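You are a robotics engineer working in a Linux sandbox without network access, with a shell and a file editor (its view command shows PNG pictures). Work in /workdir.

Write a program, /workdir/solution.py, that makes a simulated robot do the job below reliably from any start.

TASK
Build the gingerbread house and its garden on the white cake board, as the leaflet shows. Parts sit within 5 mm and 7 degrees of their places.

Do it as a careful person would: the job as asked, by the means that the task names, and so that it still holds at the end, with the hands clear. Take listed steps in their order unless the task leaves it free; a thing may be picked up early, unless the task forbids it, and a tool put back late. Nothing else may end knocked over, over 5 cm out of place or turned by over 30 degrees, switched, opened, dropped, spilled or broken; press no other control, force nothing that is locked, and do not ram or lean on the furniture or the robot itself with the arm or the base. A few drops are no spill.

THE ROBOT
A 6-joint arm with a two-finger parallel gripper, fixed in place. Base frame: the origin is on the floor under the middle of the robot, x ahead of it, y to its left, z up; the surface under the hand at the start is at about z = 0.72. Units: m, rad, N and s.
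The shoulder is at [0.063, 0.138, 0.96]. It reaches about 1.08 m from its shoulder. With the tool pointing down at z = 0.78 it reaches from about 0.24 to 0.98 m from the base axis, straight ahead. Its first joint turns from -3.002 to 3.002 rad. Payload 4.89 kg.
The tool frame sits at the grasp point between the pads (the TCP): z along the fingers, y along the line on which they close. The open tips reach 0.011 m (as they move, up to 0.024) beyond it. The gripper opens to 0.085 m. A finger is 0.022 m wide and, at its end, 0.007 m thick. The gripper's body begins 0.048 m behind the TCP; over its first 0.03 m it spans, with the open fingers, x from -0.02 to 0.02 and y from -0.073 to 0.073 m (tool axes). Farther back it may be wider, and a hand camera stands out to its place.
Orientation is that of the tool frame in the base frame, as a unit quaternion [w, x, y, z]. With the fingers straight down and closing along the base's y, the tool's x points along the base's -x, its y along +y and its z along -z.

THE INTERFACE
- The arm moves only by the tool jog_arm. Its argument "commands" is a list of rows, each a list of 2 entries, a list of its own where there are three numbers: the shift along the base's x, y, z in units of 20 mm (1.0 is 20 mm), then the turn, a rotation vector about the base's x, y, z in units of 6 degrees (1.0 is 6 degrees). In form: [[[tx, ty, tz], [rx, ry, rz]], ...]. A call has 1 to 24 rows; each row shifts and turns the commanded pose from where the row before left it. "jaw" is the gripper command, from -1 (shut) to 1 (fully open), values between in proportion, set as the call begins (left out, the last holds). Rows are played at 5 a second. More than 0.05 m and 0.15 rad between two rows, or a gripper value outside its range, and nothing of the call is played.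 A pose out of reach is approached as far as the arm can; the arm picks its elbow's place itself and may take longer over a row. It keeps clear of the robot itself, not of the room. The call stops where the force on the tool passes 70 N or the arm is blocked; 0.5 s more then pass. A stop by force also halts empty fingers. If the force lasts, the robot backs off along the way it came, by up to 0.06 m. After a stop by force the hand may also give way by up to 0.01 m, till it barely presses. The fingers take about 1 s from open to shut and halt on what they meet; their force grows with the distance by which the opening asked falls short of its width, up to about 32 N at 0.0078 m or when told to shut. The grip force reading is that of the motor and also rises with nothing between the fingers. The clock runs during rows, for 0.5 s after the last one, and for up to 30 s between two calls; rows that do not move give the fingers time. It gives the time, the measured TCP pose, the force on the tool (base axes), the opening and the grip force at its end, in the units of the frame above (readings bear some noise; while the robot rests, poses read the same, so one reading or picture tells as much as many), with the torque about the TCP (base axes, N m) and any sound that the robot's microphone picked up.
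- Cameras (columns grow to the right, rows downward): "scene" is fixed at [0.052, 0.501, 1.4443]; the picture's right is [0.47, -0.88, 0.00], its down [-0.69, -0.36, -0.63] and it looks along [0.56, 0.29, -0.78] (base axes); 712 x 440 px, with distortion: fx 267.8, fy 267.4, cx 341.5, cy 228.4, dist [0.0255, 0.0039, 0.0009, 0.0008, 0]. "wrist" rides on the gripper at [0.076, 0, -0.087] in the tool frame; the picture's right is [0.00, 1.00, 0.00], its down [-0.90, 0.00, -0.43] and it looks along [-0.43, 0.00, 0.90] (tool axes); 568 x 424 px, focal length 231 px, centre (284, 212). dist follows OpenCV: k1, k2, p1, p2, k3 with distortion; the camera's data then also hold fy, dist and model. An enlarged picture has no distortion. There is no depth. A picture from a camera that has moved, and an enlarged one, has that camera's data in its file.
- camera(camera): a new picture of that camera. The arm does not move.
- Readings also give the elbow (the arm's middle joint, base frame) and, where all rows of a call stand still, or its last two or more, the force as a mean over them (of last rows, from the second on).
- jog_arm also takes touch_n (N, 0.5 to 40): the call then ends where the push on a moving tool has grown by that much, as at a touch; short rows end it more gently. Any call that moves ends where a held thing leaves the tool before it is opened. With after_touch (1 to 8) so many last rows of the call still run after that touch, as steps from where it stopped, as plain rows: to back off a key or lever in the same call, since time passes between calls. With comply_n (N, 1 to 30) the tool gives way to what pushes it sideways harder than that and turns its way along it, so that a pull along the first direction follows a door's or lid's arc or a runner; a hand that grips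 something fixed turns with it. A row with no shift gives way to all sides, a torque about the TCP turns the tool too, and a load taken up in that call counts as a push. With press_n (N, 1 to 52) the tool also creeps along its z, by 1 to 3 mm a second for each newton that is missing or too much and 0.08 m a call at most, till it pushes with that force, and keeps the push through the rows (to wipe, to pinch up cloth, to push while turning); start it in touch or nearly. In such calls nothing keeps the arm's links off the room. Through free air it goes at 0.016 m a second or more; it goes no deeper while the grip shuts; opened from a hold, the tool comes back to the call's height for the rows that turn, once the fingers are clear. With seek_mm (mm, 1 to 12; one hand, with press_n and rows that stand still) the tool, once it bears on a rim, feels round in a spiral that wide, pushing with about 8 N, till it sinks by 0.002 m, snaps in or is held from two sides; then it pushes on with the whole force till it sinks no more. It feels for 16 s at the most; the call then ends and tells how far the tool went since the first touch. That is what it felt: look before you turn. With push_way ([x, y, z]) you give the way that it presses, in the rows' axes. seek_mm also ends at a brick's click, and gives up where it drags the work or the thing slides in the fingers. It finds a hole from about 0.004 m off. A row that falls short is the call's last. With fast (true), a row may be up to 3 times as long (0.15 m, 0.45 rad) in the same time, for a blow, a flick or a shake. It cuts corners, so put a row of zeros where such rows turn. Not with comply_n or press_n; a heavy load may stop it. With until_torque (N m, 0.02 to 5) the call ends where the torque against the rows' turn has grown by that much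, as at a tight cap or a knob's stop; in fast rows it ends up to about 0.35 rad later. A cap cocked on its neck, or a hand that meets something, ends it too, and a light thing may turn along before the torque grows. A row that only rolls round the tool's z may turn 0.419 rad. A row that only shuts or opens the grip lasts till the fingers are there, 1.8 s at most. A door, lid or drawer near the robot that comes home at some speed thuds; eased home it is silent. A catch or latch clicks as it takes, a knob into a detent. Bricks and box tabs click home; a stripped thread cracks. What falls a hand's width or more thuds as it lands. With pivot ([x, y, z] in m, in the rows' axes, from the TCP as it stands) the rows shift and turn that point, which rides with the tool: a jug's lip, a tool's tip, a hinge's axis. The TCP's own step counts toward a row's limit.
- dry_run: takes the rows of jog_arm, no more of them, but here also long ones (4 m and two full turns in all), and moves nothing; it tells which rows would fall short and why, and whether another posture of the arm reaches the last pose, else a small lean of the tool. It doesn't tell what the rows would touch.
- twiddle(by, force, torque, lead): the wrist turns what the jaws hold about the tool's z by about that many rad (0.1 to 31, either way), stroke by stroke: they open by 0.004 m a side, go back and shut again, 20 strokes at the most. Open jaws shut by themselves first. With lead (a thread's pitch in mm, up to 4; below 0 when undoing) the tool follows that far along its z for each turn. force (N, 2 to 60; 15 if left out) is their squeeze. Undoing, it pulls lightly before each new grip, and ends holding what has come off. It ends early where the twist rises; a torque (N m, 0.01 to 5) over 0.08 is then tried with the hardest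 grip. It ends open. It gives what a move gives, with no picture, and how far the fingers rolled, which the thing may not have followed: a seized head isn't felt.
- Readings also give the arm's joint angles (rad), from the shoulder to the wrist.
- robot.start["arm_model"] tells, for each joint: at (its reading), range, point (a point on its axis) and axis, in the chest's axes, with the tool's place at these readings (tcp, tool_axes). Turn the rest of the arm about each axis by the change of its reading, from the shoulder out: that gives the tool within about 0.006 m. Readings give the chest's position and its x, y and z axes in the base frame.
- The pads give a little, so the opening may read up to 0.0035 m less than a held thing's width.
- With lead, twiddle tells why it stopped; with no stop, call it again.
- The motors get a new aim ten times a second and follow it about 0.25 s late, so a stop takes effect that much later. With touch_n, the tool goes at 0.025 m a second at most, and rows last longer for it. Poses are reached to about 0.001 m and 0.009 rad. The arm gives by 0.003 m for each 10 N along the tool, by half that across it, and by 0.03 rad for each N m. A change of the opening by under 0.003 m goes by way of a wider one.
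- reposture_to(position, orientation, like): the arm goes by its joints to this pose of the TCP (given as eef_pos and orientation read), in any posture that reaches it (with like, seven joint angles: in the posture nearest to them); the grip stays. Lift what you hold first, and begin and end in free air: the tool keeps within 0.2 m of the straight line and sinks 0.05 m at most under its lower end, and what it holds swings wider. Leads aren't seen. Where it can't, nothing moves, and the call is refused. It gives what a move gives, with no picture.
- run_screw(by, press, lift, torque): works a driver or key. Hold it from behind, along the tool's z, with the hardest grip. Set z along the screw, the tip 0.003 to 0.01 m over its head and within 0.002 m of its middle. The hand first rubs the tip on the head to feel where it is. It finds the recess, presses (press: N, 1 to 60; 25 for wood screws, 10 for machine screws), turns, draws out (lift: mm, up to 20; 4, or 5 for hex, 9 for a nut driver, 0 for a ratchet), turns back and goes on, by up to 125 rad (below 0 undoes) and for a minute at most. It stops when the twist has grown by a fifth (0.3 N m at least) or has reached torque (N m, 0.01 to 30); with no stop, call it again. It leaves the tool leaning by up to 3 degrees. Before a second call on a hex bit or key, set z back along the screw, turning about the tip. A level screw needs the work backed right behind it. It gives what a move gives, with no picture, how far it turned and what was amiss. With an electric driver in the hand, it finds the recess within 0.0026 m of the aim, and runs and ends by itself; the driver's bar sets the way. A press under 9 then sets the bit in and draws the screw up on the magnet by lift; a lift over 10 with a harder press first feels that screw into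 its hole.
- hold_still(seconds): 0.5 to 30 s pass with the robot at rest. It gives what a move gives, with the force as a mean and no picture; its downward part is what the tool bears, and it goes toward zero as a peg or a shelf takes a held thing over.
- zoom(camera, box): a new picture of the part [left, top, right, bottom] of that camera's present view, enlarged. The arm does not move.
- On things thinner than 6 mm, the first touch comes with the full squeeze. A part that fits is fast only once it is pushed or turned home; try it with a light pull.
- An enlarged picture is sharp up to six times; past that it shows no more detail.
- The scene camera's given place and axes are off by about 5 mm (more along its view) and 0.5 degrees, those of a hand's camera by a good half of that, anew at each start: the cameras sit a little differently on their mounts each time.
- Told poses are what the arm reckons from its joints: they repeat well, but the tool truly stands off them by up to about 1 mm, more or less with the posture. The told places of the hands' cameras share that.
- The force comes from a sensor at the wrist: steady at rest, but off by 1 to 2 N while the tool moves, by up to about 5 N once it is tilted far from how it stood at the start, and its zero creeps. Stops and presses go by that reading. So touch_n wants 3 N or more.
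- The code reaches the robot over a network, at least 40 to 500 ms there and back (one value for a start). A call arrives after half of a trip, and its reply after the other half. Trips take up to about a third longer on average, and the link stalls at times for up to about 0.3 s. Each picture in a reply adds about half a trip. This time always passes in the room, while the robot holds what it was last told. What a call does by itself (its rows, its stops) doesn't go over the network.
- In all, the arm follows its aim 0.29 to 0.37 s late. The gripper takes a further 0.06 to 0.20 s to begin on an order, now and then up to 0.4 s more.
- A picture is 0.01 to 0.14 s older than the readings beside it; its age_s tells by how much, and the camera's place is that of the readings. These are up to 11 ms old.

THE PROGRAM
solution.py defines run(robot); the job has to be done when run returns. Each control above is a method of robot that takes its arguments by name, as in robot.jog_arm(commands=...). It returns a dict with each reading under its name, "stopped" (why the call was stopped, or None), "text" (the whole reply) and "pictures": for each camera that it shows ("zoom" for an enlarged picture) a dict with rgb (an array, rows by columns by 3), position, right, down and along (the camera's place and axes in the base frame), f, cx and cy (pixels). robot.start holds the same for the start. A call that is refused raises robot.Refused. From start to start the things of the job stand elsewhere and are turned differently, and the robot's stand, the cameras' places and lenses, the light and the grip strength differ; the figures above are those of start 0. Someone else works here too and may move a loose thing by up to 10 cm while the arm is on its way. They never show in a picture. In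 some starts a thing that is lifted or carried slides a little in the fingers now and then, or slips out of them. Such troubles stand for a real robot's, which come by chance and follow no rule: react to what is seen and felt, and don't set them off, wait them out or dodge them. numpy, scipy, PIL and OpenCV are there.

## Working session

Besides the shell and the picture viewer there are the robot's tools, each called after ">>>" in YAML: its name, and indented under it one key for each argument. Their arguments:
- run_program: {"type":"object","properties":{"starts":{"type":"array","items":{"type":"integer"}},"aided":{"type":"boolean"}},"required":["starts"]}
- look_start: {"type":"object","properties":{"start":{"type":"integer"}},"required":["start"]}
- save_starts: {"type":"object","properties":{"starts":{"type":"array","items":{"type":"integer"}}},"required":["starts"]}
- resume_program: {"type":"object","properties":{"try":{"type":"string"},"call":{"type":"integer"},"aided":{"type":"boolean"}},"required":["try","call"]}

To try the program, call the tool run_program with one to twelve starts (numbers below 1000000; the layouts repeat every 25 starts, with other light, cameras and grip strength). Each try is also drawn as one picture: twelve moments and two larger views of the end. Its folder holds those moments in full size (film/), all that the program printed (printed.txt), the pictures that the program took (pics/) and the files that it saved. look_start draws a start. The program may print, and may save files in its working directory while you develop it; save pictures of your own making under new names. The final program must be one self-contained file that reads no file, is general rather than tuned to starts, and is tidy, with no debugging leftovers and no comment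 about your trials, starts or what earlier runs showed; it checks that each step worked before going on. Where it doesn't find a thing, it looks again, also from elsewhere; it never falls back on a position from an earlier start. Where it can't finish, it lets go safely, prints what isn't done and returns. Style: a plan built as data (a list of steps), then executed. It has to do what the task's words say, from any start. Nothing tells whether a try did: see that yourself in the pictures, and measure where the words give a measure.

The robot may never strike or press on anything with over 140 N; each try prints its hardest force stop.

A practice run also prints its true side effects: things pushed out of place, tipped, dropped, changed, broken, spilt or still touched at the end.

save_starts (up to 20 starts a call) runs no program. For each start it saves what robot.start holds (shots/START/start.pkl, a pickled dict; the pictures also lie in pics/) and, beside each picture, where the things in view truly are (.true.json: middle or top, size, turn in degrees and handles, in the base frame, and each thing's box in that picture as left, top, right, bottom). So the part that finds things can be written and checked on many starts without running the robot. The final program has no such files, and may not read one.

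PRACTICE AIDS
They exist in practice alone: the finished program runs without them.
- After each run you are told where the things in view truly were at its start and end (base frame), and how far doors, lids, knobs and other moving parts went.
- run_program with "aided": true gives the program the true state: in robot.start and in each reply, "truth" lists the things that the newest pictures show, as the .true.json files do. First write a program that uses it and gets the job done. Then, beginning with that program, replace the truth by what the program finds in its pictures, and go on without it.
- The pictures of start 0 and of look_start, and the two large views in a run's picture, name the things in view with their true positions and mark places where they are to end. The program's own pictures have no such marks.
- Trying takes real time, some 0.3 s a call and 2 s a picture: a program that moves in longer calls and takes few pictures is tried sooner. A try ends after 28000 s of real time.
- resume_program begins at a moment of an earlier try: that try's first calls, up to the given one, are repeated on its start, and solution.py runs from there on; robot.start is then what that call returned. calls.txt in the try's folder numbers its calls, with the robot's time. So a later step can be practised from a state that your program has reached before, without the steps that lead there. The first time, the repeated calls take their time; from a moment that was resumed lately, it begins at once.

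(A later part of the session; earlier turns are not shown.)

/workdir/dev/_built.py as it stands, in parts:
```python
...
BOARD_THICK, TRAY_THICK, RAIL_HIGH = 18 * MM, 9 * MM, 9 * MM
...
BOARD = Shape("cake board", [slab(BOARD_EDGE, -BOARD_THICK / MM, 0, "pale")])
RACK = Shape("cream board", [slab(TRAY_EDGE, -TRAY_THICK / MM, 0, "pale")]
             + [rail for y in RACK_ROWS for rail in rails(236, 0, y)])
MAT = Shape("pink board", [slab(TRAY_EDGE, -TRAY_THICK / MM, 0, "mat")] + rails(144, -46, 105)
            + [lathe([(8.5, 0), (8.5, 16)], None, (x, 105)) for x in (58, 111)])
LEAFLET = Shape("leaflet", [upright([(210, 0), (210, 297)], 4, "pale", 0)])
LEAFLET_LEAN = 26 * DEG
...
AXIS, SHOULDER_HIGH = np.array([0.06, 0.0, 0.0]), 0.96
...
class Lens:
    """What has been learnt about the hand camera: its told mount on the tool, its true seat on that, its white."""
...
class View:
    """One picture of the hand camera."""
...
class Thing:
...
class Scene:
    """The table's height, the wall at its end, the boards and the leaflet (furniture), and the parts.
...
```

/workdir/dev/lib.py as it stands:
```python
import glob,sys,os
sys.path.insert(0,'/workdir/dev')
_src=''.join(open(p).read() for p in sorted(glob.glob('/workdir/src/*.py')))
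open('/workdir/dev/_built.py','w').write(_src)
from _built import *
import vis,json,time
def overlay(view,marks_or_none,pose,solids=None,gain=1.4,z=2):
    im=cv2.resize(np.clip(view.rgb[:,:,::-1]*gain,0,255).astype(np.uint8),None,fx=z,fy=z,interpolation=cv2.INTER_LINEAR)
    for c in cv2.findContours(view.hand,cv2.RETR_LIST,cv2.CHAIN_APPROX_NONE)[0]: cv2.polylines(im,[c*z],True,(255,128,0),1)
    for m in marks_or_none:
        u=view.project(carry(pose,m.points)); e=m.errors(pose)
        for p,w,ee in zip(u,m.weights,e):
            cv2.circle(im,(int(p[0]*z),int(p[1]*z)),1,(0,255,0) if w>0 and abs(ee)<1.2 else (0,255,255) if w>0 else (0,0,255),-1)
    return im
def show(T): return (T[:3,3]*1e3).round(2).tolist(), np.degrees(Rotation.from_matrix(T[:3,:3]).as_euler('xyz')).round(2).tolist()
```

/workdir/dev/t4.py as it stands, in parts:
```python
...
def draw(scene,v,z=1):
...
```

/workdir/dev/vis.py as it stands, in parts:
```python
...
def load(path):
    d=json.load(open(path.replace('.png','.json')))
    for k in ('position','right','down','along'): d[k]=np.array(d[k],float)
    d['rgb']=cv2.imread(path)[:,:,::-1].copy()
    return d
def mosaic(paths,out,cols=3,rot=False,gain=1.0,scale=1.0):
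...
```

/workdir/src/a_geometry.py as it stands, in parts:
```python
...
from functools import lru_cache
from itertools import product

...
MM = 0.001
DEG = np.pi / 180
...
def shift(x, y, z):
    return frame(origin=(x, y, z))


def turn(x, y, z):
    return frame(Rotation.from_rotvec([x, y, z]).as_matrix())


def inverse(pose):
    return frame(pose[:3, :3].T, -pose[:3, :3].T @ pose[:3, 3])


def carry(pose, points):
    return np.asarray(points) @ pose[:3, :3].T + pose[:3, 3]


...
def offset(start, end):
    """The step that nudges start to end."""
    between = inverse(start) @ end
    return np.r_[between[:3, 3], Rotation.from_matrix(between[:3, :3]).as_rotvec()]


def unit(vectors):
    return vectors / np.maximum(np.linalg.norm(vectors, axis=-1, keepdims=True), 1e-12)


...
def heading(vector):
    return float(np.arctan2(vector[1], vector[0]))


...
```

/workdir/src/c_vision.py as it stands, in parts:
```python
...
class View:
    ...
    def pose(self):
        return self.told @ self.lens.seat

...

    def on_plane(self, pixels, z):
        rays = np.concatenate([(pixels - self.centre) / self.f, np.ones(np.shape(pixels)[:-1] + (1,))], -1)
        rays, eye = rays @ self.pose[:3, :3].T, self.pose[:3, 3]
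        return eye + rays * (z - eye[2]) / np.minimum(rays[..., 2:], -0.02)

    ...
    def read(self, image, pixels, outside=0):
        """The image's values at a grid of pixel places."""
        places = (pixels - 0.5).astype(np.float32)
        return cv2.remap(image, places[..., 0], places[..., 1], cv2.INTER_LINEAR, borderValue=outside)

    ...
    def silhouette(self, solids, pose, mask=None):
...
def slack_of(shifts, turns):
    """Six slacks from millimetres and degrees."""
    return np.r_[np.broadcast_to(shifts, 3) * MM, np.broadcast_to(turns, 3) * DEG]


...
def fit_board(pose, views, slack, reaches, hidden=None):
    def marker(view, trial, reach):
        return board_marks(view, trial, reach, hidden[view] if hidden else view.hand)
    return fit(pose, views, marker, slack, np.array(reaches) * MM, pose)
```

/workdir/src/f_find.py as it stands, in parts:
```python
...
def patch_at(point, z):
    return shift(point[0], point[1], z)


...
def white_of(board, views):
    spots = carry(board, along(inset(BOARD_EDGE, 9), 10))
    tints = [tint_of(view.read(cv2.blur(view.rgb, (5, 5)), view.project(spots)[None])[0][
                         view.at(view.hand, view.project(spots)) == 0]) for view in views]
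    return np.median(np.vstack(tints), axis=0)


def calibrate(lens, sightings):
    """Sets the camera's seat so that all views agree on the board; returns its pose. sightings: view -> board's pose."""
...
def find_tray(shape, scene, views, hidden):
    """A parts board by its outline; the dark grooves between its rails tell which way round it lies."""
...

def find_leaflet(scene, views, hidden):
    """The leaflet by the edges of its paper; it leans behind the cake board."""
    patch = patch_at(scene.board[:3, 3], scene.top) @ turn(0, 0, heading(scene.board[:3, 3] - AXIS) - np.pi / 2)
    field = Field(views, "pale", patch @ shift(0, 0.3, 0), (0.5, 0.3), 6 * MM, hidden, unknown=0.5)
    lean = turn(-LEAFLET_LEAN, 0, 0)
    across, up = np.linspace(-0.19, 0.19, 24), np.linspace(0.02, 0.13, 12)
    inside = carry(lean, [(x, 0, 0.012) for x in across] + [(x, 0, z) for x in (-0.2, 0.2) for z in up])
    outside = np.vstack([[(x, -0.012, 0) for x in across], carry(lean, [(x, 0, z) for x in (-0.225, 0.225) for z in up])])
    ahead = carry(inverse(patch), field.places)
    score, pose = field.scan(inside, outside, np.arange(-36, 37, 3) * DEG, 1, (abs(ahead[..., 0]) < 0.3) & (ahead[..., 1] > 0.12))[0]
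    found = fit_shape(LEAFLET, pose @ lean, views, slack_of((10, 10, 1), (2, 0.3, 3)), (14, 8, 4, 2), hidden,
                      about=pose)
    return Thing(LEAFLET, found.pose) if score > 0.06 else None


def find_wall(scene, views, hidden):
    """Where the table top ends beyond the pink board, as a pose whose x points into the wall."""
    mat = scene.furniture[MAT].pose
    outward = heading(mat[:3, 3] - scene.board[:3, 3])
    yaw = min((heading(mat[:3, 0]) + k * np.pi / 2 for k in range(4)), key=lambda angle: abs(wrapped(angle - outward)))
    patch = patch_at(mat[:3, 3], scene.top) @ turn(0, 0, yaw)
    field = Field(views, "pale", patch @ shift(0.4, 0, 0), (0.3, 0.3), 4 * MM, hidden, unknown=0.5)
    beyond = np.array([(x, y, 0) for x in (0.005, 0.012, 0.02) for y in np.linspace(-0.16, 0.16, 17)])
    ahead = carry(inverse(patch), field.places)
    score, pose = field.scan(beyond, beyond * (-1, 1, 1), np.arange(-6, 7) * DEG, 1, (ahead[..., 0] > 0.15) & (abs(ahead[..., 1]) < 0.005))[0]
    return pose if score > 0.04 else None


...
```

>>> run_program:
  starts: [34,37,39,42,43,44,45,47]

```text
start 34: the program ran to its end; ended at 40 s after 30 calls; force stops 0; side effects: none; picture: runs/014_start34/film.png
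truly, at the start (base frame, m): slotted cake board middle [0.405, 0.396, 0.729], turned 131.0 degrees; gingerbread gable middle [0.19, 0.691, 0.781], turned -42.0 degrees; gingerbread wall middle [0.13, 0.644, 0.759], turned -42.0 degrees; gingerbread roof middle [0.915, 0.241, 0.729], turned 152.0 degrees; gingerbread fence middle [0.089, 0.593, 0.751], turned -42.0 degrees; tree biscuit foot middle [0.293, 0.596, 0.762], turned -42.0 degrees; tree biscuit tip middle [0.636, 0.339, 0.766], turned -45.0 degrees; pink lollipop middle [0.589, 0.003, 0.731], turned 154.0 degrees; gingerbread gable middle [0.241, 0.746, 0.781], turned -42.0 degrees; gingerbread wall middle [0.218, 0.563, 0.759], turned -42.0 degrees; gingerbread roof middle [0.645, 0.147, 0.738], turned 60.0 degrees; gingerbread fence middle [0.171, 0.519, 0.751], turned -42.0 degrees; tree biscuit foot middle [0.344, 0.651, 0.762], turned -42.0 degrees; tree biscuit tip middle [0.694, 0.281, 0.766], turned -45.0 degrees; pink lollipop middle [0.53, 0.194, 0.736], turned 28.0 degrees; gingerbread chimney middle [0.503, 0.144, 0.75], turned 116.0 degrees
truly, at the end (base frame, m): slotted cake board middle [0.405, 0.396, 0.729], turned 131.0 degrees; gingerbread gable middle [0.19, 0.691, 0.781], turned -42.0 degrees; gingerbread wall middle [0.13, 0.644, 0.759], turned -42.0 degrees; gingerbread roof middle [0.915, 0.241, 0.729], turned 152.0 degrees; gingerbread fence middle [0.089, 0.593, 0.751], turned -42.0 degrees; tree biscuit foot middle [0.293, 0.596, 0.762], turned -42.0 degrees; tree biscuit tip middle [0.636, 0.339, 0.766], turned -45.0 degrees; pink lollipop middle [0.589, 0.003, 0.731], turned 154.0 degrees; gingerbread gable middle [0.241, 0.746, 0.781], turned -42.0 degrees; gingerbread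 wall middle [0.218, 0.563, 0.759], turned -42.0 degrees; gingerbread roof middle [0.645, 0.147, 0.738], turned 60.0 degrees; gingerbread fence middle [0.171, 0.519, 0.751], turned -42.0 degrees; tree biscuit foot middle [0.344, 0.651, 0.762], turned -42.0 degrees; tree biscuit tip middle [0.694, 0.281, 0.766], turned -45.0 degrees; pink lollipop middle [0.53, 0.194, 0.736], turned 28.0 degrees; gingerbread chimney middle [0.503, 0.144, 0.75], turned 116.0 degrees

start 37: the program ran to its end; ended at 51 s after 30 calls; force stops 0; side effects: none; picture: runs/014_start37/film.png
truly, at the start (base frame, m): slotted cake board middle [0.451, 0.439, 0.729], turned 27.0 degrees; gingerbread gable middle [0.233, 0.708, 0.781], turned -45.0 degrees; gingerbread wall middle [0.171, 0.665, 0.759], turned -45.0 degrees; gingerbread roof middle [0.634, 0.277, 0.738], turned -70.0 degrees; gingerbread fence middle [0.128, 0.615, 0.751], turned -45.0 degrees; tree biscuit foot middle [0.332, 0.609, 0.762], turned -45.0 degrees; tree biscuit tip middle [0.672, 0.375, 0.766], turned -45.0 degrees; pink lollipop middle [0.595, 0.116, 0.732], turned -80.0 degrees; gingerbread gable middle [0.286, 0.761, 0.781], turned -45.0 degrees; gingerbread wall middle [0.255, 0.579, 0.759], turned -45.0 degrees; gingerbread roof middle [0.701, 0.19, 0.738], turned -45.0 degrees; gingerbread fence middle [0.205, 0.537, 0.751], turned -45.0 degrees; tree biscuit foot middle [0.385, 0.661, 0.762], turned -45.0 degrees; tree biscuit tip middle [0.73, 0.317, 0.766], turned -45.0 degrees; pink lollipop middle [0.882, 0.21, 0.727], turned 169.0 degrees; gingerbread chimney middle [0.917, 0.172, 0.741], turned -103.0 degrees
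truly, at the end (base frame, m): slotted cake board middle [0.451, 0.439, 0.729], turned 27.0 degrees; gingerbread gable middle [0.233, 0.708, 0.781], turned -45.0 degrees; gingerbread wall middle [0.171, 0.665, 0.759], turned -45.0 degrees; gingerbread roof middle [0.634, 0.277, 0.738], turned -70.0 degrees; gingerbread fence middle [0.128, 0.615, 0.751], turned -45.0 degrees; tree biscuit foot middle [0.332, 0.609, 0.762], turned -45.0 degrees; tree biscuit tip middle [0.672, 0.375, 0.766], turned -45.0 degrees; pink lollipop middle [0.595, 0.116, 0.732], turned -80.0 degrees; gingerbread gable middle [0.286, 0.761, 0.781], turned -45.0 degrees; gingerbread wall middle [0.255, 0.579, 0.759], turned -45.0 degrees; gingerbread roof middle [0.701, 0.19, 0.738], turned -45.0 degrees; gingerbread fence middle [0.205, 0.537, 0.751], turned -45.0 degrees; tree biscuit foot middle [0.385, 0.661, 0.762], turned -45.0 degrees; tree biscuit tip middle [0.73, 0.317, 0.766], turned -45.0 degrees; pink lollipop middle [0.882, 0.21, 0.727], turned 169.0 degrees; gingerbread chimney middle [0.917, 0.172, 0.741], turned -103.0 degrees

start 39: the program ran to its end; ended at 38 s after 30 calls; force stops 0; side effects: none; picture: runs/014_start39/film.png
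truly, at the start (base frame, m): slotted cake board middle [0.471, 0.471, 0.729], turned -41.0 degrees; gingerbread gable middle [0.233, 0.724, 0.781], turned -43.0 degrees; gingerbread wall middle [0.172, 0.679, 0.759], turned -43.0 degrees; gingerbread roof middle [0.583, 0.263, 0.738], turned 148.0 degrees; gingerbread fence middle [0.131, 0.628, 0.751], turned -43.0 degrees; tree biscuit foot middle [0.335, 0.629, 0.762], turned -43.0 degrees; tree biscuit tip middle [0.657, 0.358, 0.766], turned -44.0 degrees; pink lollipop middle [0.682, 0.178, 0.736], turned -171.0 degrees; gingerbread gable middle [0.284, 0.779, 0.781], turned -43.0 degrees; gingerbread wall middle [0.259, 0.597, 0.759], turned -43.0 degrees; gingerbread roof middle [0.73, 0.042, 0.735], turned -170.0 degrees; gingerbread fence middle [0.211, 0.553, 0.751], turned -43.0 degrees; tree biscuit foot middle [0.386, 0.683, 0.762], turned -43.0 degrees; tree biscuit tip middle [0.716, 0.301, 0.766], turned -44.0 degrees; pink lollipop middle [0.607, 0.098, 0.736], turned -123.0 degrees; red gumdrop middle [0.409, 0.321, 0.73], turned 95.0 degrees
truly, at the end (base frame, m): slotted cake board middle [0.471, 0.471, 0.729], turned -41.0 degrees; gingerbread gable middle [0.233, 0.724, 0.781], turned -43.0 degrees; gingerbread wall middle [0.172, 0.679, 0.759], turned -43.0 degrees; gingerbread roof middle [0.583, 0.263, 0.738], turned 148.0 degrees; gingerbread fence middle [0.131, 0.628, 0.751], turned -43.0 degrees; tree biscuit foot middle [0.335, 0.629, 0.762], turned -43.0 degrees; tree biscuit tip middle [0.657, 0.358, 0.766], turned -44.0 degrees; pink lollipop middle [0.682, 0.178, 0.736], turned -171.0 degrees; gingerbread gable middle [0.284, 0.779, 0.781], turned -43.0 degrees; gingerbread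 wall middle [0.259, 0.597, 0.759], turned -43.0 degrees; gingerbread roof middle [0.73, 0.042, 0.735], turned -170.0 degrees; gingerbread fence middle [0.211, 0.553, 0.751], turned -43.0 degrees; tree biscuit foot middle [0.386, 0.683, 0.762], turned -43.0 degrees; tree biscuit tip middle [0.716, 0.301, 0.766], turned -44.0 degrees; pink lollipop middle [0.607, 0.098, 0.736], turned -123.0 degrees; gingerbread chimney middle [1.041, 0.235, 0.741], turned 44.0 degrees

start 42: the program ran to its end; ended at 40 s after 30 calls; force stops 0; side effects: none; picture: runs/014_start42/film.png
truly, at the start (base frame, m): slotted cake board middle [0.433, 0.437, 0.729], turned -140.0 degrees; gingerbread gable middle [0.228, 0.712, 0.781], turned -45.0 degrees; gingerbread wall middle [0.166, 0.668, 0.759], turned -45.0 degrees; gingerbread roof middle [0.997, 0.245, 0.729], turned -21.0 degrees; gingerbread fence middle [0.124, 0.619, 0.751], turned -45.0 degrees; tree biscuit foot middle [0.327, 0.613, 0.762], turned -45.0 degrees; tree biscuit tip middle [0.672, 0.375, 0.766], turned -45.0 degrees; pink lollipop middle [0.588, 0.102, 0.732], turned 111.0 degrees; gingerbread gable middle [0.281, 0.765, 0.781], turned -45.0 degrees; gingerbread wall middle [0.251, 0.583, 0.759], turned -45.0 degrees; gingerbread roof middle [0.701, 0.19, 0.738], turned -45.0 degrees; gingerbread fence middle [0.202, 0.541, 0.751], turned -45.0 degrees; tree biscuit foot middle [0.38, 0.666, 0.762], turned -45.0 degrees; tree biscuit tip middle [0.73, 0.317, 0.766], turned -45.0 degrees; pink lollipop middle [0.616, 0.349, 0.732], turned -136.0 degrees; gingerbread chimney middle [0.653, 0.261, 0.75], turned 120.0 degrees
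truly, at the end (base frame, m): slotted cake board middle [0.433, 0.437, 0.729], turned -140.0 degrees; gingerbread gable middle [0.228, 0.712, 0.781], turned -45.0 degrees; gingerbread wall middle [0.166, 0.668, 0.759], turned -45.0 degrees; gingerbread roof middle [0.997, 0.245, 0.729], turned -21.0 degrees; gingerbread fence middle [0.124, 0.619, 0.751], turned -45.0 degrees; tree biscuit foot middle [0.327, 0.613, 0.762], turned -45.0 degrees; tree biscuit tip middle [0.672, 0.375, 0.766], turned -45.0 degrees; pink lollipop middle [0.588, 0.102, 0.732], turned 111.0 degrees; gingerbread gable middle [0.281, 0.765, 0.781], turned -45.0 degrees; gingerbread wall middle [0.251, 0.583, 0.759], turned -45.0 degrees; gingerbread roof middle [0.701, 0.19, 0.738], turned -45.0 degrees; gingerbread fence middle [0.202, 0.541, 0.751], turned -45.0 degrees; tree biscuit foot middle [0.38, 0.666, 0.762], turned -45.0 degrees; tree biscuit tip middle [0.73, 0.317, 0.766], turned -45.0 degrees; pink lollipop middle [0.616, 0.349, 0.732], turned -136.0 degrees; gingerbread chimney middle [0.653, 0.261, 0.75], turned 120.0 degrees

start 43: the program ran to its end; ended at 44 s after 30 calls; force stops 0; side effects: none; picture: runs/014_start43/film.png
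truly, at the start (base frame, m): slotted cake board middle [0.453, 0.441, 0.729], turned 29.0 degrees; gingerbread gable middle [0.24, 0.719, 0.781], turned -47.0 degrees; gingerbread wall middle [0.176, 0.678, 0.759], turned -47.0 degrees; gingerbread roof middle [0.636, 0.253, 0.738], turned -125.0 degrees; gingerbread fence middle [0.133, 0.629, 0.751], turned -47.0 degrees; tree biscuit foot middle [0.336, 0.617, 0.762], turned -47.0 degrees; tree biscuit tip middle [0.672, 0.375, 0.766], turned -45.0 degrees; pink lollipop middle [0.664, 0.016, 0.727], turned -5.0 degrees; gingerbread gable middle [0.295, 0.771, 0.781], turned -47.0 degrees; gingerbread wall middle [0.259, 0.59, 0.759], turned -47.0 degrees; gingerbread roof middle [0.76, 0.175, 0.738], turned 127.0 degrees; gingerbread fence middle [0.208, 0.549, 0.751], turned -47.0 degrees; tree biscuit foot middle [0.391, 0.669, 0.762], turned -47.0 degrees; tree biscuit tip middle [0.73, 0.317, 0.766], turned -45.0 degrees; pink lollipop middle [0.872, 0.182, 0.727], turned 19.0 degrees; gingerbread chimney middle [0.5, 0.148, 0.731], turned 142.0 degrees
truly, at the end (base frame, m): slotted cake board middle [0.453, 0.441, 0.729], turned 29.0 degrees; gingerbread gable middle [0.24, 0.719, 0.781], turned -47.0 degrees; gingerbread wall middle [0.176, 0.678, 0.759], turned -47.0 degrees; gingerbread roof middle [0.636, 0.253, 0.738], turned -125.0 degrees; gingerbread fence middle [0.133, 0.629, 0.751], turned -47.0 degrees; tree biscuit foot middle [0.336, 0.617, 0.762], turned -47.0 degrees; tree biscuit tip middle [0.672, 0.375, 0.766], turned -45.0 degrees; pink lollipop middle [0.664, 0.016, 0.727], turned -5.0 degrees; gingerbread gable middle [0.295, 0.771, 0.781], turned -47.0 degrees; gingerbread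 wall middle [0.259, 0.59, 0.759], turned -47.0 degrees; gingerbread roof middle [0.76, 0.175, 0.738], turned 127.0 degrees; gingerbread fence middle [0.208, 0.549, 0.751], turned -47.0 degrees; tree biscuit foot middle [0.391, 0.669, 0.762], turned -47.0 degrees; tree biscuit tip middle [0.73, 0.317, 0.766], turned -45.0 degrees; pink lollipop middle [0.872, 0.182, 0.727], turned 19.0 degrees; gingerbread chimney middle [0.5, 0.148, 0.731], turned 142.0 degrees

start 44: the program ran to its end; ended at 44 s after 30 calls; force stops 0; side effects: none; picture: runs/014_start44/film.png
truly, at the start (base frame, m): slotted cake board middle [0.43, 0.351, 0.729], turned -130.0 degrees; gingerbread gable middle [0.208, 0.613, 0.781], turned -44.0 degrees; gingerbread wall middle [0.146, 0.569, 0.759], turned -44.0 degrees; gingerbread roof middle [0.549, 0.18, 0.738], turned -32.0 degrees; gingerbread fence middle [0.104, 0.519, 0.751], turned -44.0 degrees; tree biscuit foot middle [0.308, 0.516, 0.762], turned -44.0 degrees; tree biscuit tip middle [0.636, 0.269, 0.766], turned -45.0 degrees; pink lollipop middle [0.808, 0.177, 0.732], turned -69.0 degrees; gingerbread gable middle [0.26, 0.667, 0.781], turned -44.0 degrees; gingerbread wall middle [0.232, 0.485, 0.759], turned -44.0 degrees; gingerbread roof middle [0.742, 0.064, 0.738], turned -137.0 degrees; gingerbread fence middle [0.183, 0.442, 0.751], turned -44.0 degrees; tree biscuit foot middle [0.36, 0.569, 0.762], turned -44.0 degrees; tree biscuit tip middle [0.694, 0.211, 0.766], turned -45.0 degrees; pink lollipop middle [0.585, 0.078, 0.736], turned -112.0 degrees; gingerbread chimney middle [0.723, 0.271, 0.741], turned -92.0 degrees
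truly, at the end (base frame, m): slotted cake board middle [0.43, 0.351, 0.729], turned -130.0 degrees; gingerbread gable middle [0.208, 0.613, 0.781], turned -44.0 degrees; gingerbread wall middle [0.146, 0.569, 0.759], turned -44.0 degrees; gingerbread roof middle [0.549, 0.18, 0.738], turned -32.0 degrees; gingerbread fence middle [0.104, 0.519, 0.751], turned -44.0 degrees; tree biscuit foot middle [0.308, 0.516, 0.762], turned -44.0 degrees; tree biscuit tip middle [0.636, 0.269, 0.766], turned -45.0 degrees; pink lollipop middle [0.808, 0.177, 0.732], turned -69.0 degrees; gingerbread gable middle [0.26, 0.667, 0.781], turned -44.0 degrees; gingerbread wall middle [0.232, 0.485, 0.759], turned -44.0 degrees; gingerbread roof middle [0.742, 0.064, 0.738], turned -137.0 degrees; gingerbread fence middle [0.183, 0.442, 0.751], turned -44.0 degrees; tree biscuit foot middle [0.36, 0.569, 0.762], turned -44.0 degrees; tree biscuit tip middle [0.694, 0.211, 0.766], turned -45.0 degrees; pink lollipop middle [0.585, 0.078, 0.736], turned -112.0 degrees; gingerbread chimney middle [0.723, 0.271, 0.741], turned -92.0 degrees

start 45: the program ran to its end; ended at 43 s after 30 calls; force stops 0; side effects: none; picture: runs/014_start45/film.png
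truly, at the start (base frame, m): slotted cake board middle [0.434, 0.463, 0.729], turned 48.0 degrees; gingerbread gable middle [0.193, 0.747, 0.781], turned -45.0 degrees; gingerbread wall middle [0.131, 0.704, 0.759], turned -45.0 degrees; gingerbread roof middle [0.581, 0.322, 0.738], turned -59.0 degrees; gingerbread fence middle [0.088, 0.654, 0.751], turned -45.0 degrees; tree biscuit foot middle [0.292, 0.648, 0.762], turned -45.0 degrees; tree biscuit tip middle [0.636, 0.41, 0.766], turned -45.0 degrees; pink lollipop middle [0.772, 0.405, 0.727], turned -148.0 degrees; gingerbread gable middle [0.246, 0.8, 0.781], turned -45.0 degrees; gingerbread wall middle [0.216, 0.619, 0.759], turned -45.0 degrees; gingerbread roof middle [0.808, 0.136, 0.729], turned -46.0 degrees; gingerbread fence middle [0.166, 0.576, 0.751], turned -45.0 degrees; tree biscuit foot middle [0.345, 0.701, 0.762], turned -45.0 degrees; tree biscuit tip middle [0.694, 0.352, 0.766], turned -45.0 degrees; pink lollipop middle [0.818, 0.248, 0.727], turned 141.0 degrees; gingerbread chimney middle [0.491, 0.183, 0.741], turned 127.0 degrees
truly, at the end (base frame, m): slotted cake board middle [0.434, 0.463, 0.729], turned 48.0 degrees; gingerbread gable middle [0.193, 0.747, 0.781], turned -45.0 degrees; gingerbread wall middle [0.131, 0.704, 0.759], turned -45.0 degrees; gingerbread roof middle [0.581, 0.322, 0.738], turned -59.0 degrees; gingerbread fence middle [0.088, 0.654, 0.751], turned -45.0 degrees; tree biscuit foot middle [0.292, 0.648, 0.762], turned -45.0 degrees; tree biscuit tip middle [0.636, 0.41, 0.766], turned -45.0 degrees; pink lollipop middle [0.772, 0.405, 0.727], turned -148.0 degrees; gingerbread gable middle [0.246, 0.8, 0.781], turned -45.0 degrees; gingerbread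 wall middle [0.216, 0.619, 0.759], turned -45.0 degrees; gingerbread roof middle [0.808, 0.136, 0.729], turned -46.0 degrees; gingerbread fence middle [0.166, 0.576, 0.751], turned -45.0 degrees; tree biscuit foot middle [0.345, 0.701, 0.762], turned -45.0 degrees; tree biscuit tip middle [0.694, 0.352, 0.766], turned -45.0 degrees; pink lollipop middle [0.818, 0.248, 0.727], turned 141.0 degrees; gingerbread chimney middle [0.491, 0.183, 0.741], turned 127.0 degrees

start 47: the program ran to its end; ended at 37 s after 30 calls; force stops 0; side effects: none; picture: runs/014_start47/film.png
truly, at the start (base frame, m): slotted cake board middle [0.414, 0.419, 0.729], turned 26.0 degrees; gingerbread gable middle [0.193, 0.677, 0.781], turned -45.0 degrees; gingerbread wall middle [0.131, 0.633, 0.759], turned -45.0 degrees; gingerbread roof middle [0.837, 0.283, 0.729], turned -160.0 degrees; gingerbread fence middle [0.088, 0.583, 0.751], turned -45.0 degrees; tree biscuit foot middle [0.292, 0.578, 0.762], turned -45.0 degrees; tree biscuit tip middle [0.636, 0.339, 0.766], turned -45.0 degrees; pink lollipop middle [0.477, 0.205, 0.735], turned 16.0 degrees; gingerbread gable middle [0.246, 0.73, 0.781], turned -45.0 degrees; gingerbread wall middle [0.216, 0.548, 0.759], turned -45.0 degrees; gingerbread roof middle [0.665, 0.155, 0.738], turned -45.0 degrees; gingerbread fence middle [0.166, 0.506, 0.751], turned -45.0 degrees; tree biscuit foot middle [0.345, 0.631, 0.762], turned -45.0 degrees; tree biscuit tip middle [0.694, 0.281, 0.766], turned -45.0 degrees; pink lollipop middle [0.642, 0.402, 0.727], turned -71.0 degrees; gingerbread chimney middle [0.539, 0.223, 0.75], turned 1.0 degrees
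truly, at the end (base frame, m): slotted cake board middle [0.414, 0.419, 0.729], turned 26.0 degrees; gingerbread gable middle [0.193, 0.677, 0.781], turned -45.0 degrees; gingerbread wall middle [0.131, 0.633, 0.759], turned -45.0 degrees; gingerbread roof middle [0.837, 0.283, 0.729], turned -160.0 degrees; gingerbread fence middle [0.088, 0.583, 0.751], turned -45.0 degrees; tree biscuit foot middle [0.292, 0.578, 0.762], turned -45.0 degrees; tree biscuit tip middle [0.636, 0.339, 0.766], turned -45.0 degrees; pink lollipop middle [0.477, 0.205, 0.735], turned 16.0 degrees; gingerbread gable middle [0.246, 0.73, 0.781], turned -45.0 degrees; gingerbread wall middle [0.216, 0.548, 0.759], turned -45.0 degrees; gingerbread roof middle [0.665, 0.155, 0.738], turned -45.0 degrees; gingerbread fence middle [0.166, 0.506, 0.751], turned -45.0 degrees; tree biscuit foot middle [0.345, 0.631, 0.762], turned -45.0 degrees; tree biscuit tip middle [0.694, 0.281, 0.766], turned -45.0 degrees; pink lollipop middle [0.642, 0.402, 0.727], turned -71.0 degrees; gingerbread chimney middle [0.539, 0.223, 0.75], turned 1.0 degrees
```

```bash
cd /workdir; ls runs | tail -9; cat runs/014*/log.txt
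```

```text
013_start0
014_start34
014_start37
014_start39
014_start42
014_start43
014_start44
014_start45
014_start47
board ([405.46, 398.25, 740.31], [-0.19, -0.04, 131.01]) 3.0
done 39.9
board ([454.65, 441.05, 738.15], [-0.1, -0.04, 27.56]) 2.7
done 49.8
board ([472.04, 469.79, 737.13], [-0.15, 0.12, -41.05]) 3.8
done 38.2
board ([434.86, 433.2, 737.44], [0.04, -0.14, -139.9]) 3.0
done 40.0
board ([454.75, 442.47, 738.53], [-0.02, -0.01, 29.47]) 2.4
done 43.6
board ([428.27, 350.24, 739.06], [0.04, -0.05, -130.27]) 2.4
done 43.8
board ([429.55, 462.63, 737.59], [-0.06, 0.07, 47.78]) 2.4
done 42.8
board ([416.88, 420.84, 736.42], [-0.13, 0.06, 26.62]) 2.1
done 36.5
```

```bash
cd /workdir && cat > dev/t7.py <<'E'
from lib import *
import pickle
def loadviews(s,run='014'):
    keep,mount,board=pickle.load(open(f'/workdir/runs/{run}_start{s}/views.pkl','rb'))
    lens=Lens(); lens.mount=mount
    return {k:[View(p,lens,0.085) for p in ps] for k,ps in keep.items()},lens,board
if __name__=='__main__':
    ims=[]
    for s in map(int,sys.argv[1:]):
        V,lens,b=loadviews(s)
        ims+=[v.rgb[:,:,::-1] for v in V['wide']]
    vis.mosaic(ims,'pics/m.png',3,True,1.2)
E
python3 dev/t7.py 34 39 45
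```

```text
(no output)
```

View /workdir/pics/m.png

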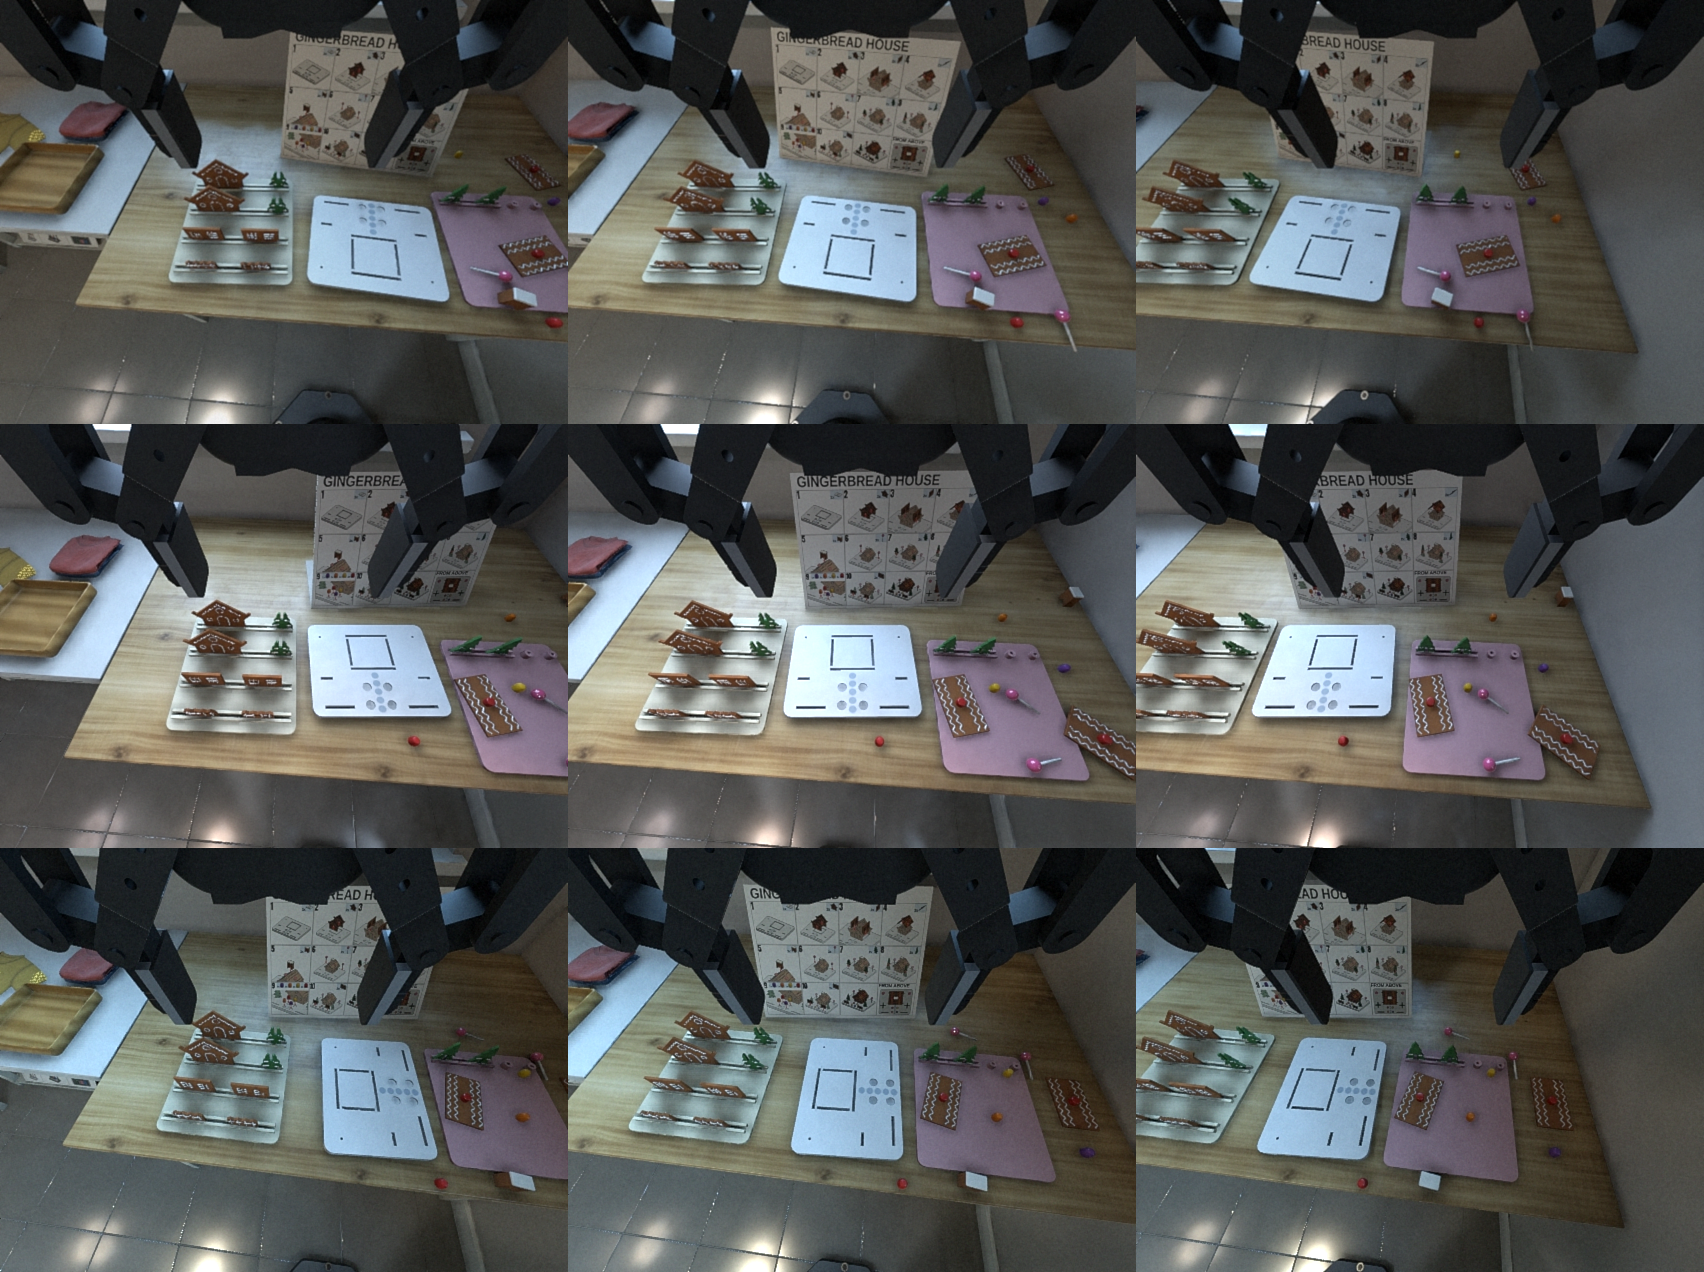

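```bash
cd /workdir && python3 - <<'E'
p='src/f_find.py'; s=open(p).read()
a=s.index('def find_leaflet'); b=s.index('def find_wall')
s=s[:a]+'''def landmarks(first, second):
    """The points in space at which two views show the same mark."""
    sift, found = cv2.SIFT_create(contrastThreshold=0.02), []
    for view in (first, second):
        grey = np.clip(view.rgb.mean(2) * 110 / np.median(view.rgb[view.hand == 0]), 0, 255).astype(np.uint8)
        found.append(sift.detectAndCompute(grey, 1 - view.hand))
    pairs = cv2.BFMatcher(crossCheck=True).match(found[0][1], found[1][1])
    pixels = np.array([(found[0][0][pair.queryIdx].pt, found[1][0][pair.trainIdx].pt) for pair in pairs]) + 0.25
    a, b = first.rays(pixels[:, 0]), second.rays(pixels[:, 1])
    between, normal = second.pose[:3, 3] - first.pose[:3, 3], np.cross(a, b)
    depth = (np.cross(between, b) * normal).sum(1) / (normal ** 2).sum(1)
    return (first.pose[:3, 3] + depth[:, None] * a)[(abs(unit(normal) @ between) < 3 * MM) & (depth > 0)]


def find_leaflet(scene, views):
    """The leaflet by its print: the only marks that lie in a leaning plane behind the cake board."""
    patch = patch_at(scene.board[:3, 3], scene.top) @ turn(0, 0, heading(scene.board[:3, 3] - AXIS) - np.pi / 2)
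    points = carry(inverse(patch), np.vstack([landmarks(*pair) for pair in combinations(views, 2)]))
    points = points[(abs(points - (0, 0.35, 0.15)) < (0.5, 0.3, 0.13)).all(1)]
    best, on_it = None, points[:0]
    for yaw in np.arange(-45, 45) * DEG:
        plane = turn(0, 0, yaw) @ turn(-LEAFLET_LEAN, 0, 0)
        depths = points @ plane[:3, 1]
        for near in abs(depths[:, None] - depths[::4]).T < 5 * MM:
            if near.sum() > len(on_it):
                best, on_it = plane, points[near]
    if len(on_it) < 25:
        return None
    local = carry(inverse(best), on_it)
    depth = local[:, 1].mean() + 2 * MM
    across = np.sort(local[:, 0])
    counts = np.searchsorted(across, across + 0.41) - np.arange(len(across))
    middle = (across[counts.argmax()] + across[counts.argmax() + counts.max() - 1]) / 2
    return Thing(LEAFLET, patch @ best @ shift(middle, depth, depth * np.tan(LEAFLET_LEAN)))


'''+s[b:]
open(p,'w').write(s)
p='src/c_vision.py'; s=open(p).read()
s=s.replace('''    def on_plane(self, pixels, z):
        rays = np.concatenate([(pixels - self.centre) / self.f, np.ones(np.shape(pixels)[:-1] + (1,))], -1)
        rays, eye = rays @ self.pose[:3, :3].T, self.pose[:3, 3]
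''','''    def rays(self, pixels):
        return np.concatenate([(pixels - self.centre) / self.f, np.ones(np.shape(pixels)[:-1] + (1,))], -1) @ self.pose[:3, :3].T

    def on_plane(self, pixels, z):
        rays, eye = self.rays(pixels), self.pose[:3, 3]
''')
open(p,'w').write(s)
E
sed -i 's/^from itertools import product/from itertools import combinations, product/' src/a_geometry.py
cat > dev/t8.py <<'E'
from t7 import *
from t4 import draw
ims=[]
for s in map(int,sys.argv[1:]):
    V,lens,b=loadviews(s); t0=time.time()
    b=fit_board(b,V['wide'],slack_of(5,(1,1,3)),(3,1.5,1)).pose
    fits={v:fit_board(b,[v],slack_of(4,(0.5,0.5,1)),(5,3,1.5,0.7)) for v in V['cal']}
    B=calibrate(lens,{v:f.pose for v,f in fits.items()})
    after=[fit_board(B,[v],slack_of(4,(0.02,0.02,1)),(1.5,0.7)) for v in V['cal']]
    print(s,'seat',(offset(np.eye(4),lens.seat)*1e3).round(1),show(B),[round(f.share,2) for f in after],'res',np.round([np.linalg.norm(offset(B,f.pose)[:3])*1e3 for f in after],2),round(time.time()-t0,1))
    sc=Scene(); sc.furniture[BOARD]=Thing(BOARD,B); sc.top=B[2,3]-BOARD_THICK; lens.white=white_of(B,V['wide'])
    W=V['wide']
    hid={v:v.silhouette(BOARD.solids,B,v.hand.copy()) for v in W}
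    t=find_leaflet(sc,W); print('   leaf',t and show(t.pose),end='; ')
    if t:
        sc.furniture[LEAFLET]=t
        for v in W: v.silhouette(LEAFLET.solids,t.pose,hid[v])
    for sh in (MAT,RACK):
        t=find_tray(sh,sc,W,hid); print(sh.name,t and show(t.pose)[1][2],end='; ')
        if t:
            sc.furniture[sh]=t
            for v in W: v.silhouette(sh.solids,t.pose,hid[v])
    sc.wall=find_wall(sc,W,hid); print('wall',sc.wall is not None and show(sc.wall)[1][2],sc.wall is not None and round(sc.wall[:3,3]@unit(np.array([1,-1,0])),3),round(time.time()-t0,1))
    ims+=[draw(sc,W[1])]
vis.mosaic(ims,'pics/m.png',3,True)
E
python3 dev/t8.py 34 37 39 42 43 44 45 47
```

```text
34 seat [ 0.5 -3.   1.9 -0.2 -3.   8.3] ([404.15, 396.22, 738.31], [-0.08, -0.05, 130.49]) [np.float64(1.0), np.float64(1.0), np.float64(1.0), np.float64(1.0), np.float64(1.0)] res [0.22 0.29 0.27 0.19 0.25] 0.2
   leaf ([562.34, 592.1, 720.31], [-26.0, 0.0, -52.98]); pink board -45.46; cream board None; wall -46.46 0.612 0.9
37 seat [ 0.2 -0.6  0.3  1.4  1.3  1.6] ([452.53, 439.61, 737.93], [-0.02, -0.05, 27.4]) [np.float64(1.0), np.float64(1.0), np.float64(1.0), np.float64(1.0), np.float64(1.0)] res [0.18 0.28 0.29 0.43 0.14] 0.2
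   leaf ([510.14, 733.47, 719.93], [-26.0, 0.0, -55.76]); pink board -44.84; cream board None; wall -43.84 0.613 0.9
39 seat [ 2.1 -0.3 -0.4 -0.4 -0.2 -0.5] ([470.65, 470.9, 737.93], [-0.08, 0.06, -41.12]) [np.float64(1.0), np.float64(1.0), np.float64(1.0), np.float64(1.0), np.float64(1.0)] res [0.04 0.18 0.13 0.17 0.06] 0.2
   leaf ([657.57, 550.87, 719.93], [-26.0, 0.0, -39.09]); pink board -44.35; cream board None; wall -45.35 0.611 0.8
42 seat [-0.4  0.4 -0.9 -5.7  5.8 -0.7] ([433.34, 436.99, 737.51], [0.15, -0.04, -139.79]) [np.float64(1.0), np.float64(1.0), np.float64(1.0), np.float64(1.0), np.float64(1.0)] res [0.37 0.15 0.18 0.14 0.24] 0.2
   leaf ([640.55, 564.27, 719.51], [-26.0, 0.0, -36.51]); pink board -45.04; cream board -44.57; wall -46.04 0.614 0.7
43 seat [ 0.4 -3.2  0.8 -0.3 -0.2 -5.4] ([453.28, 440.09, 737.89], [0.01, 0.02, 29.77]) [np.float64(1.0), np.float64(1.0), np.float64(1.0), np.float64(0.99), np.float64(1.0)] res [0.06 0.21 0.18 0.17 0.14] 0.2
   leaf ([552.72, 666.18, 719.89], [-26.0, 0.0, -35.79]); pink board -44.84; cream board -46.62; wall -43.84 0.613 0.8
44 seat [-1.7 -1.8  3.6 -5.5  0.   2.8] ([429.87, 349.67, 737.63], [-0.01, 0.16, -130.39]) [np.float64(1.0), np.float64(0.99), np.float64(1.0), np.float64(0.99), np.float64(1.0)] res [0.12 0.26 0.13 0.32 0.04] 0.2
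   leaf ([630.68, 443.83, 719.63], [-26.0, 0.0, -49.61]); pink board -45.25; cream board 135.52; wall -46.25 0.66 0.9
45 seat [-3.3  1.4  0.5 -1.6 -3.4 -1.2] ([434.96, 462.4, 737.92], [-0.08, 0.12, 47.72]) [np.float64(1.0), np.float64(1.0), np.float64(1.0), np.float64(1.0), np.float64(1.0)] res [0.15 0.29 0.27 0.11 0.11] 0.2
   leaf ([572.73, 659.92, 719.92], [-26.0, 0.0, -38.04]); pink board -45.22; cream board -45.04; wall -44.22 0.565 0.8
47 seat [-0.2  0.5 -3.7  5.7  1.2 -1.5] ([414.4, 418.03, 737.69], [0.11, 0.1, 26.56]) [np.float64(1.0), np.float64(1.0), np.float64(1.0), np.float64(1.0), np.float64(1.0)] res [0.18 0.13 0.33 0.3  0.11] 0.2
   leaf ([550.97, 543.06, 719.69], [-26.0, 0.0, -44.29]); pink board -45.21; cream board None; wall -44.21 0.609 0.8
```

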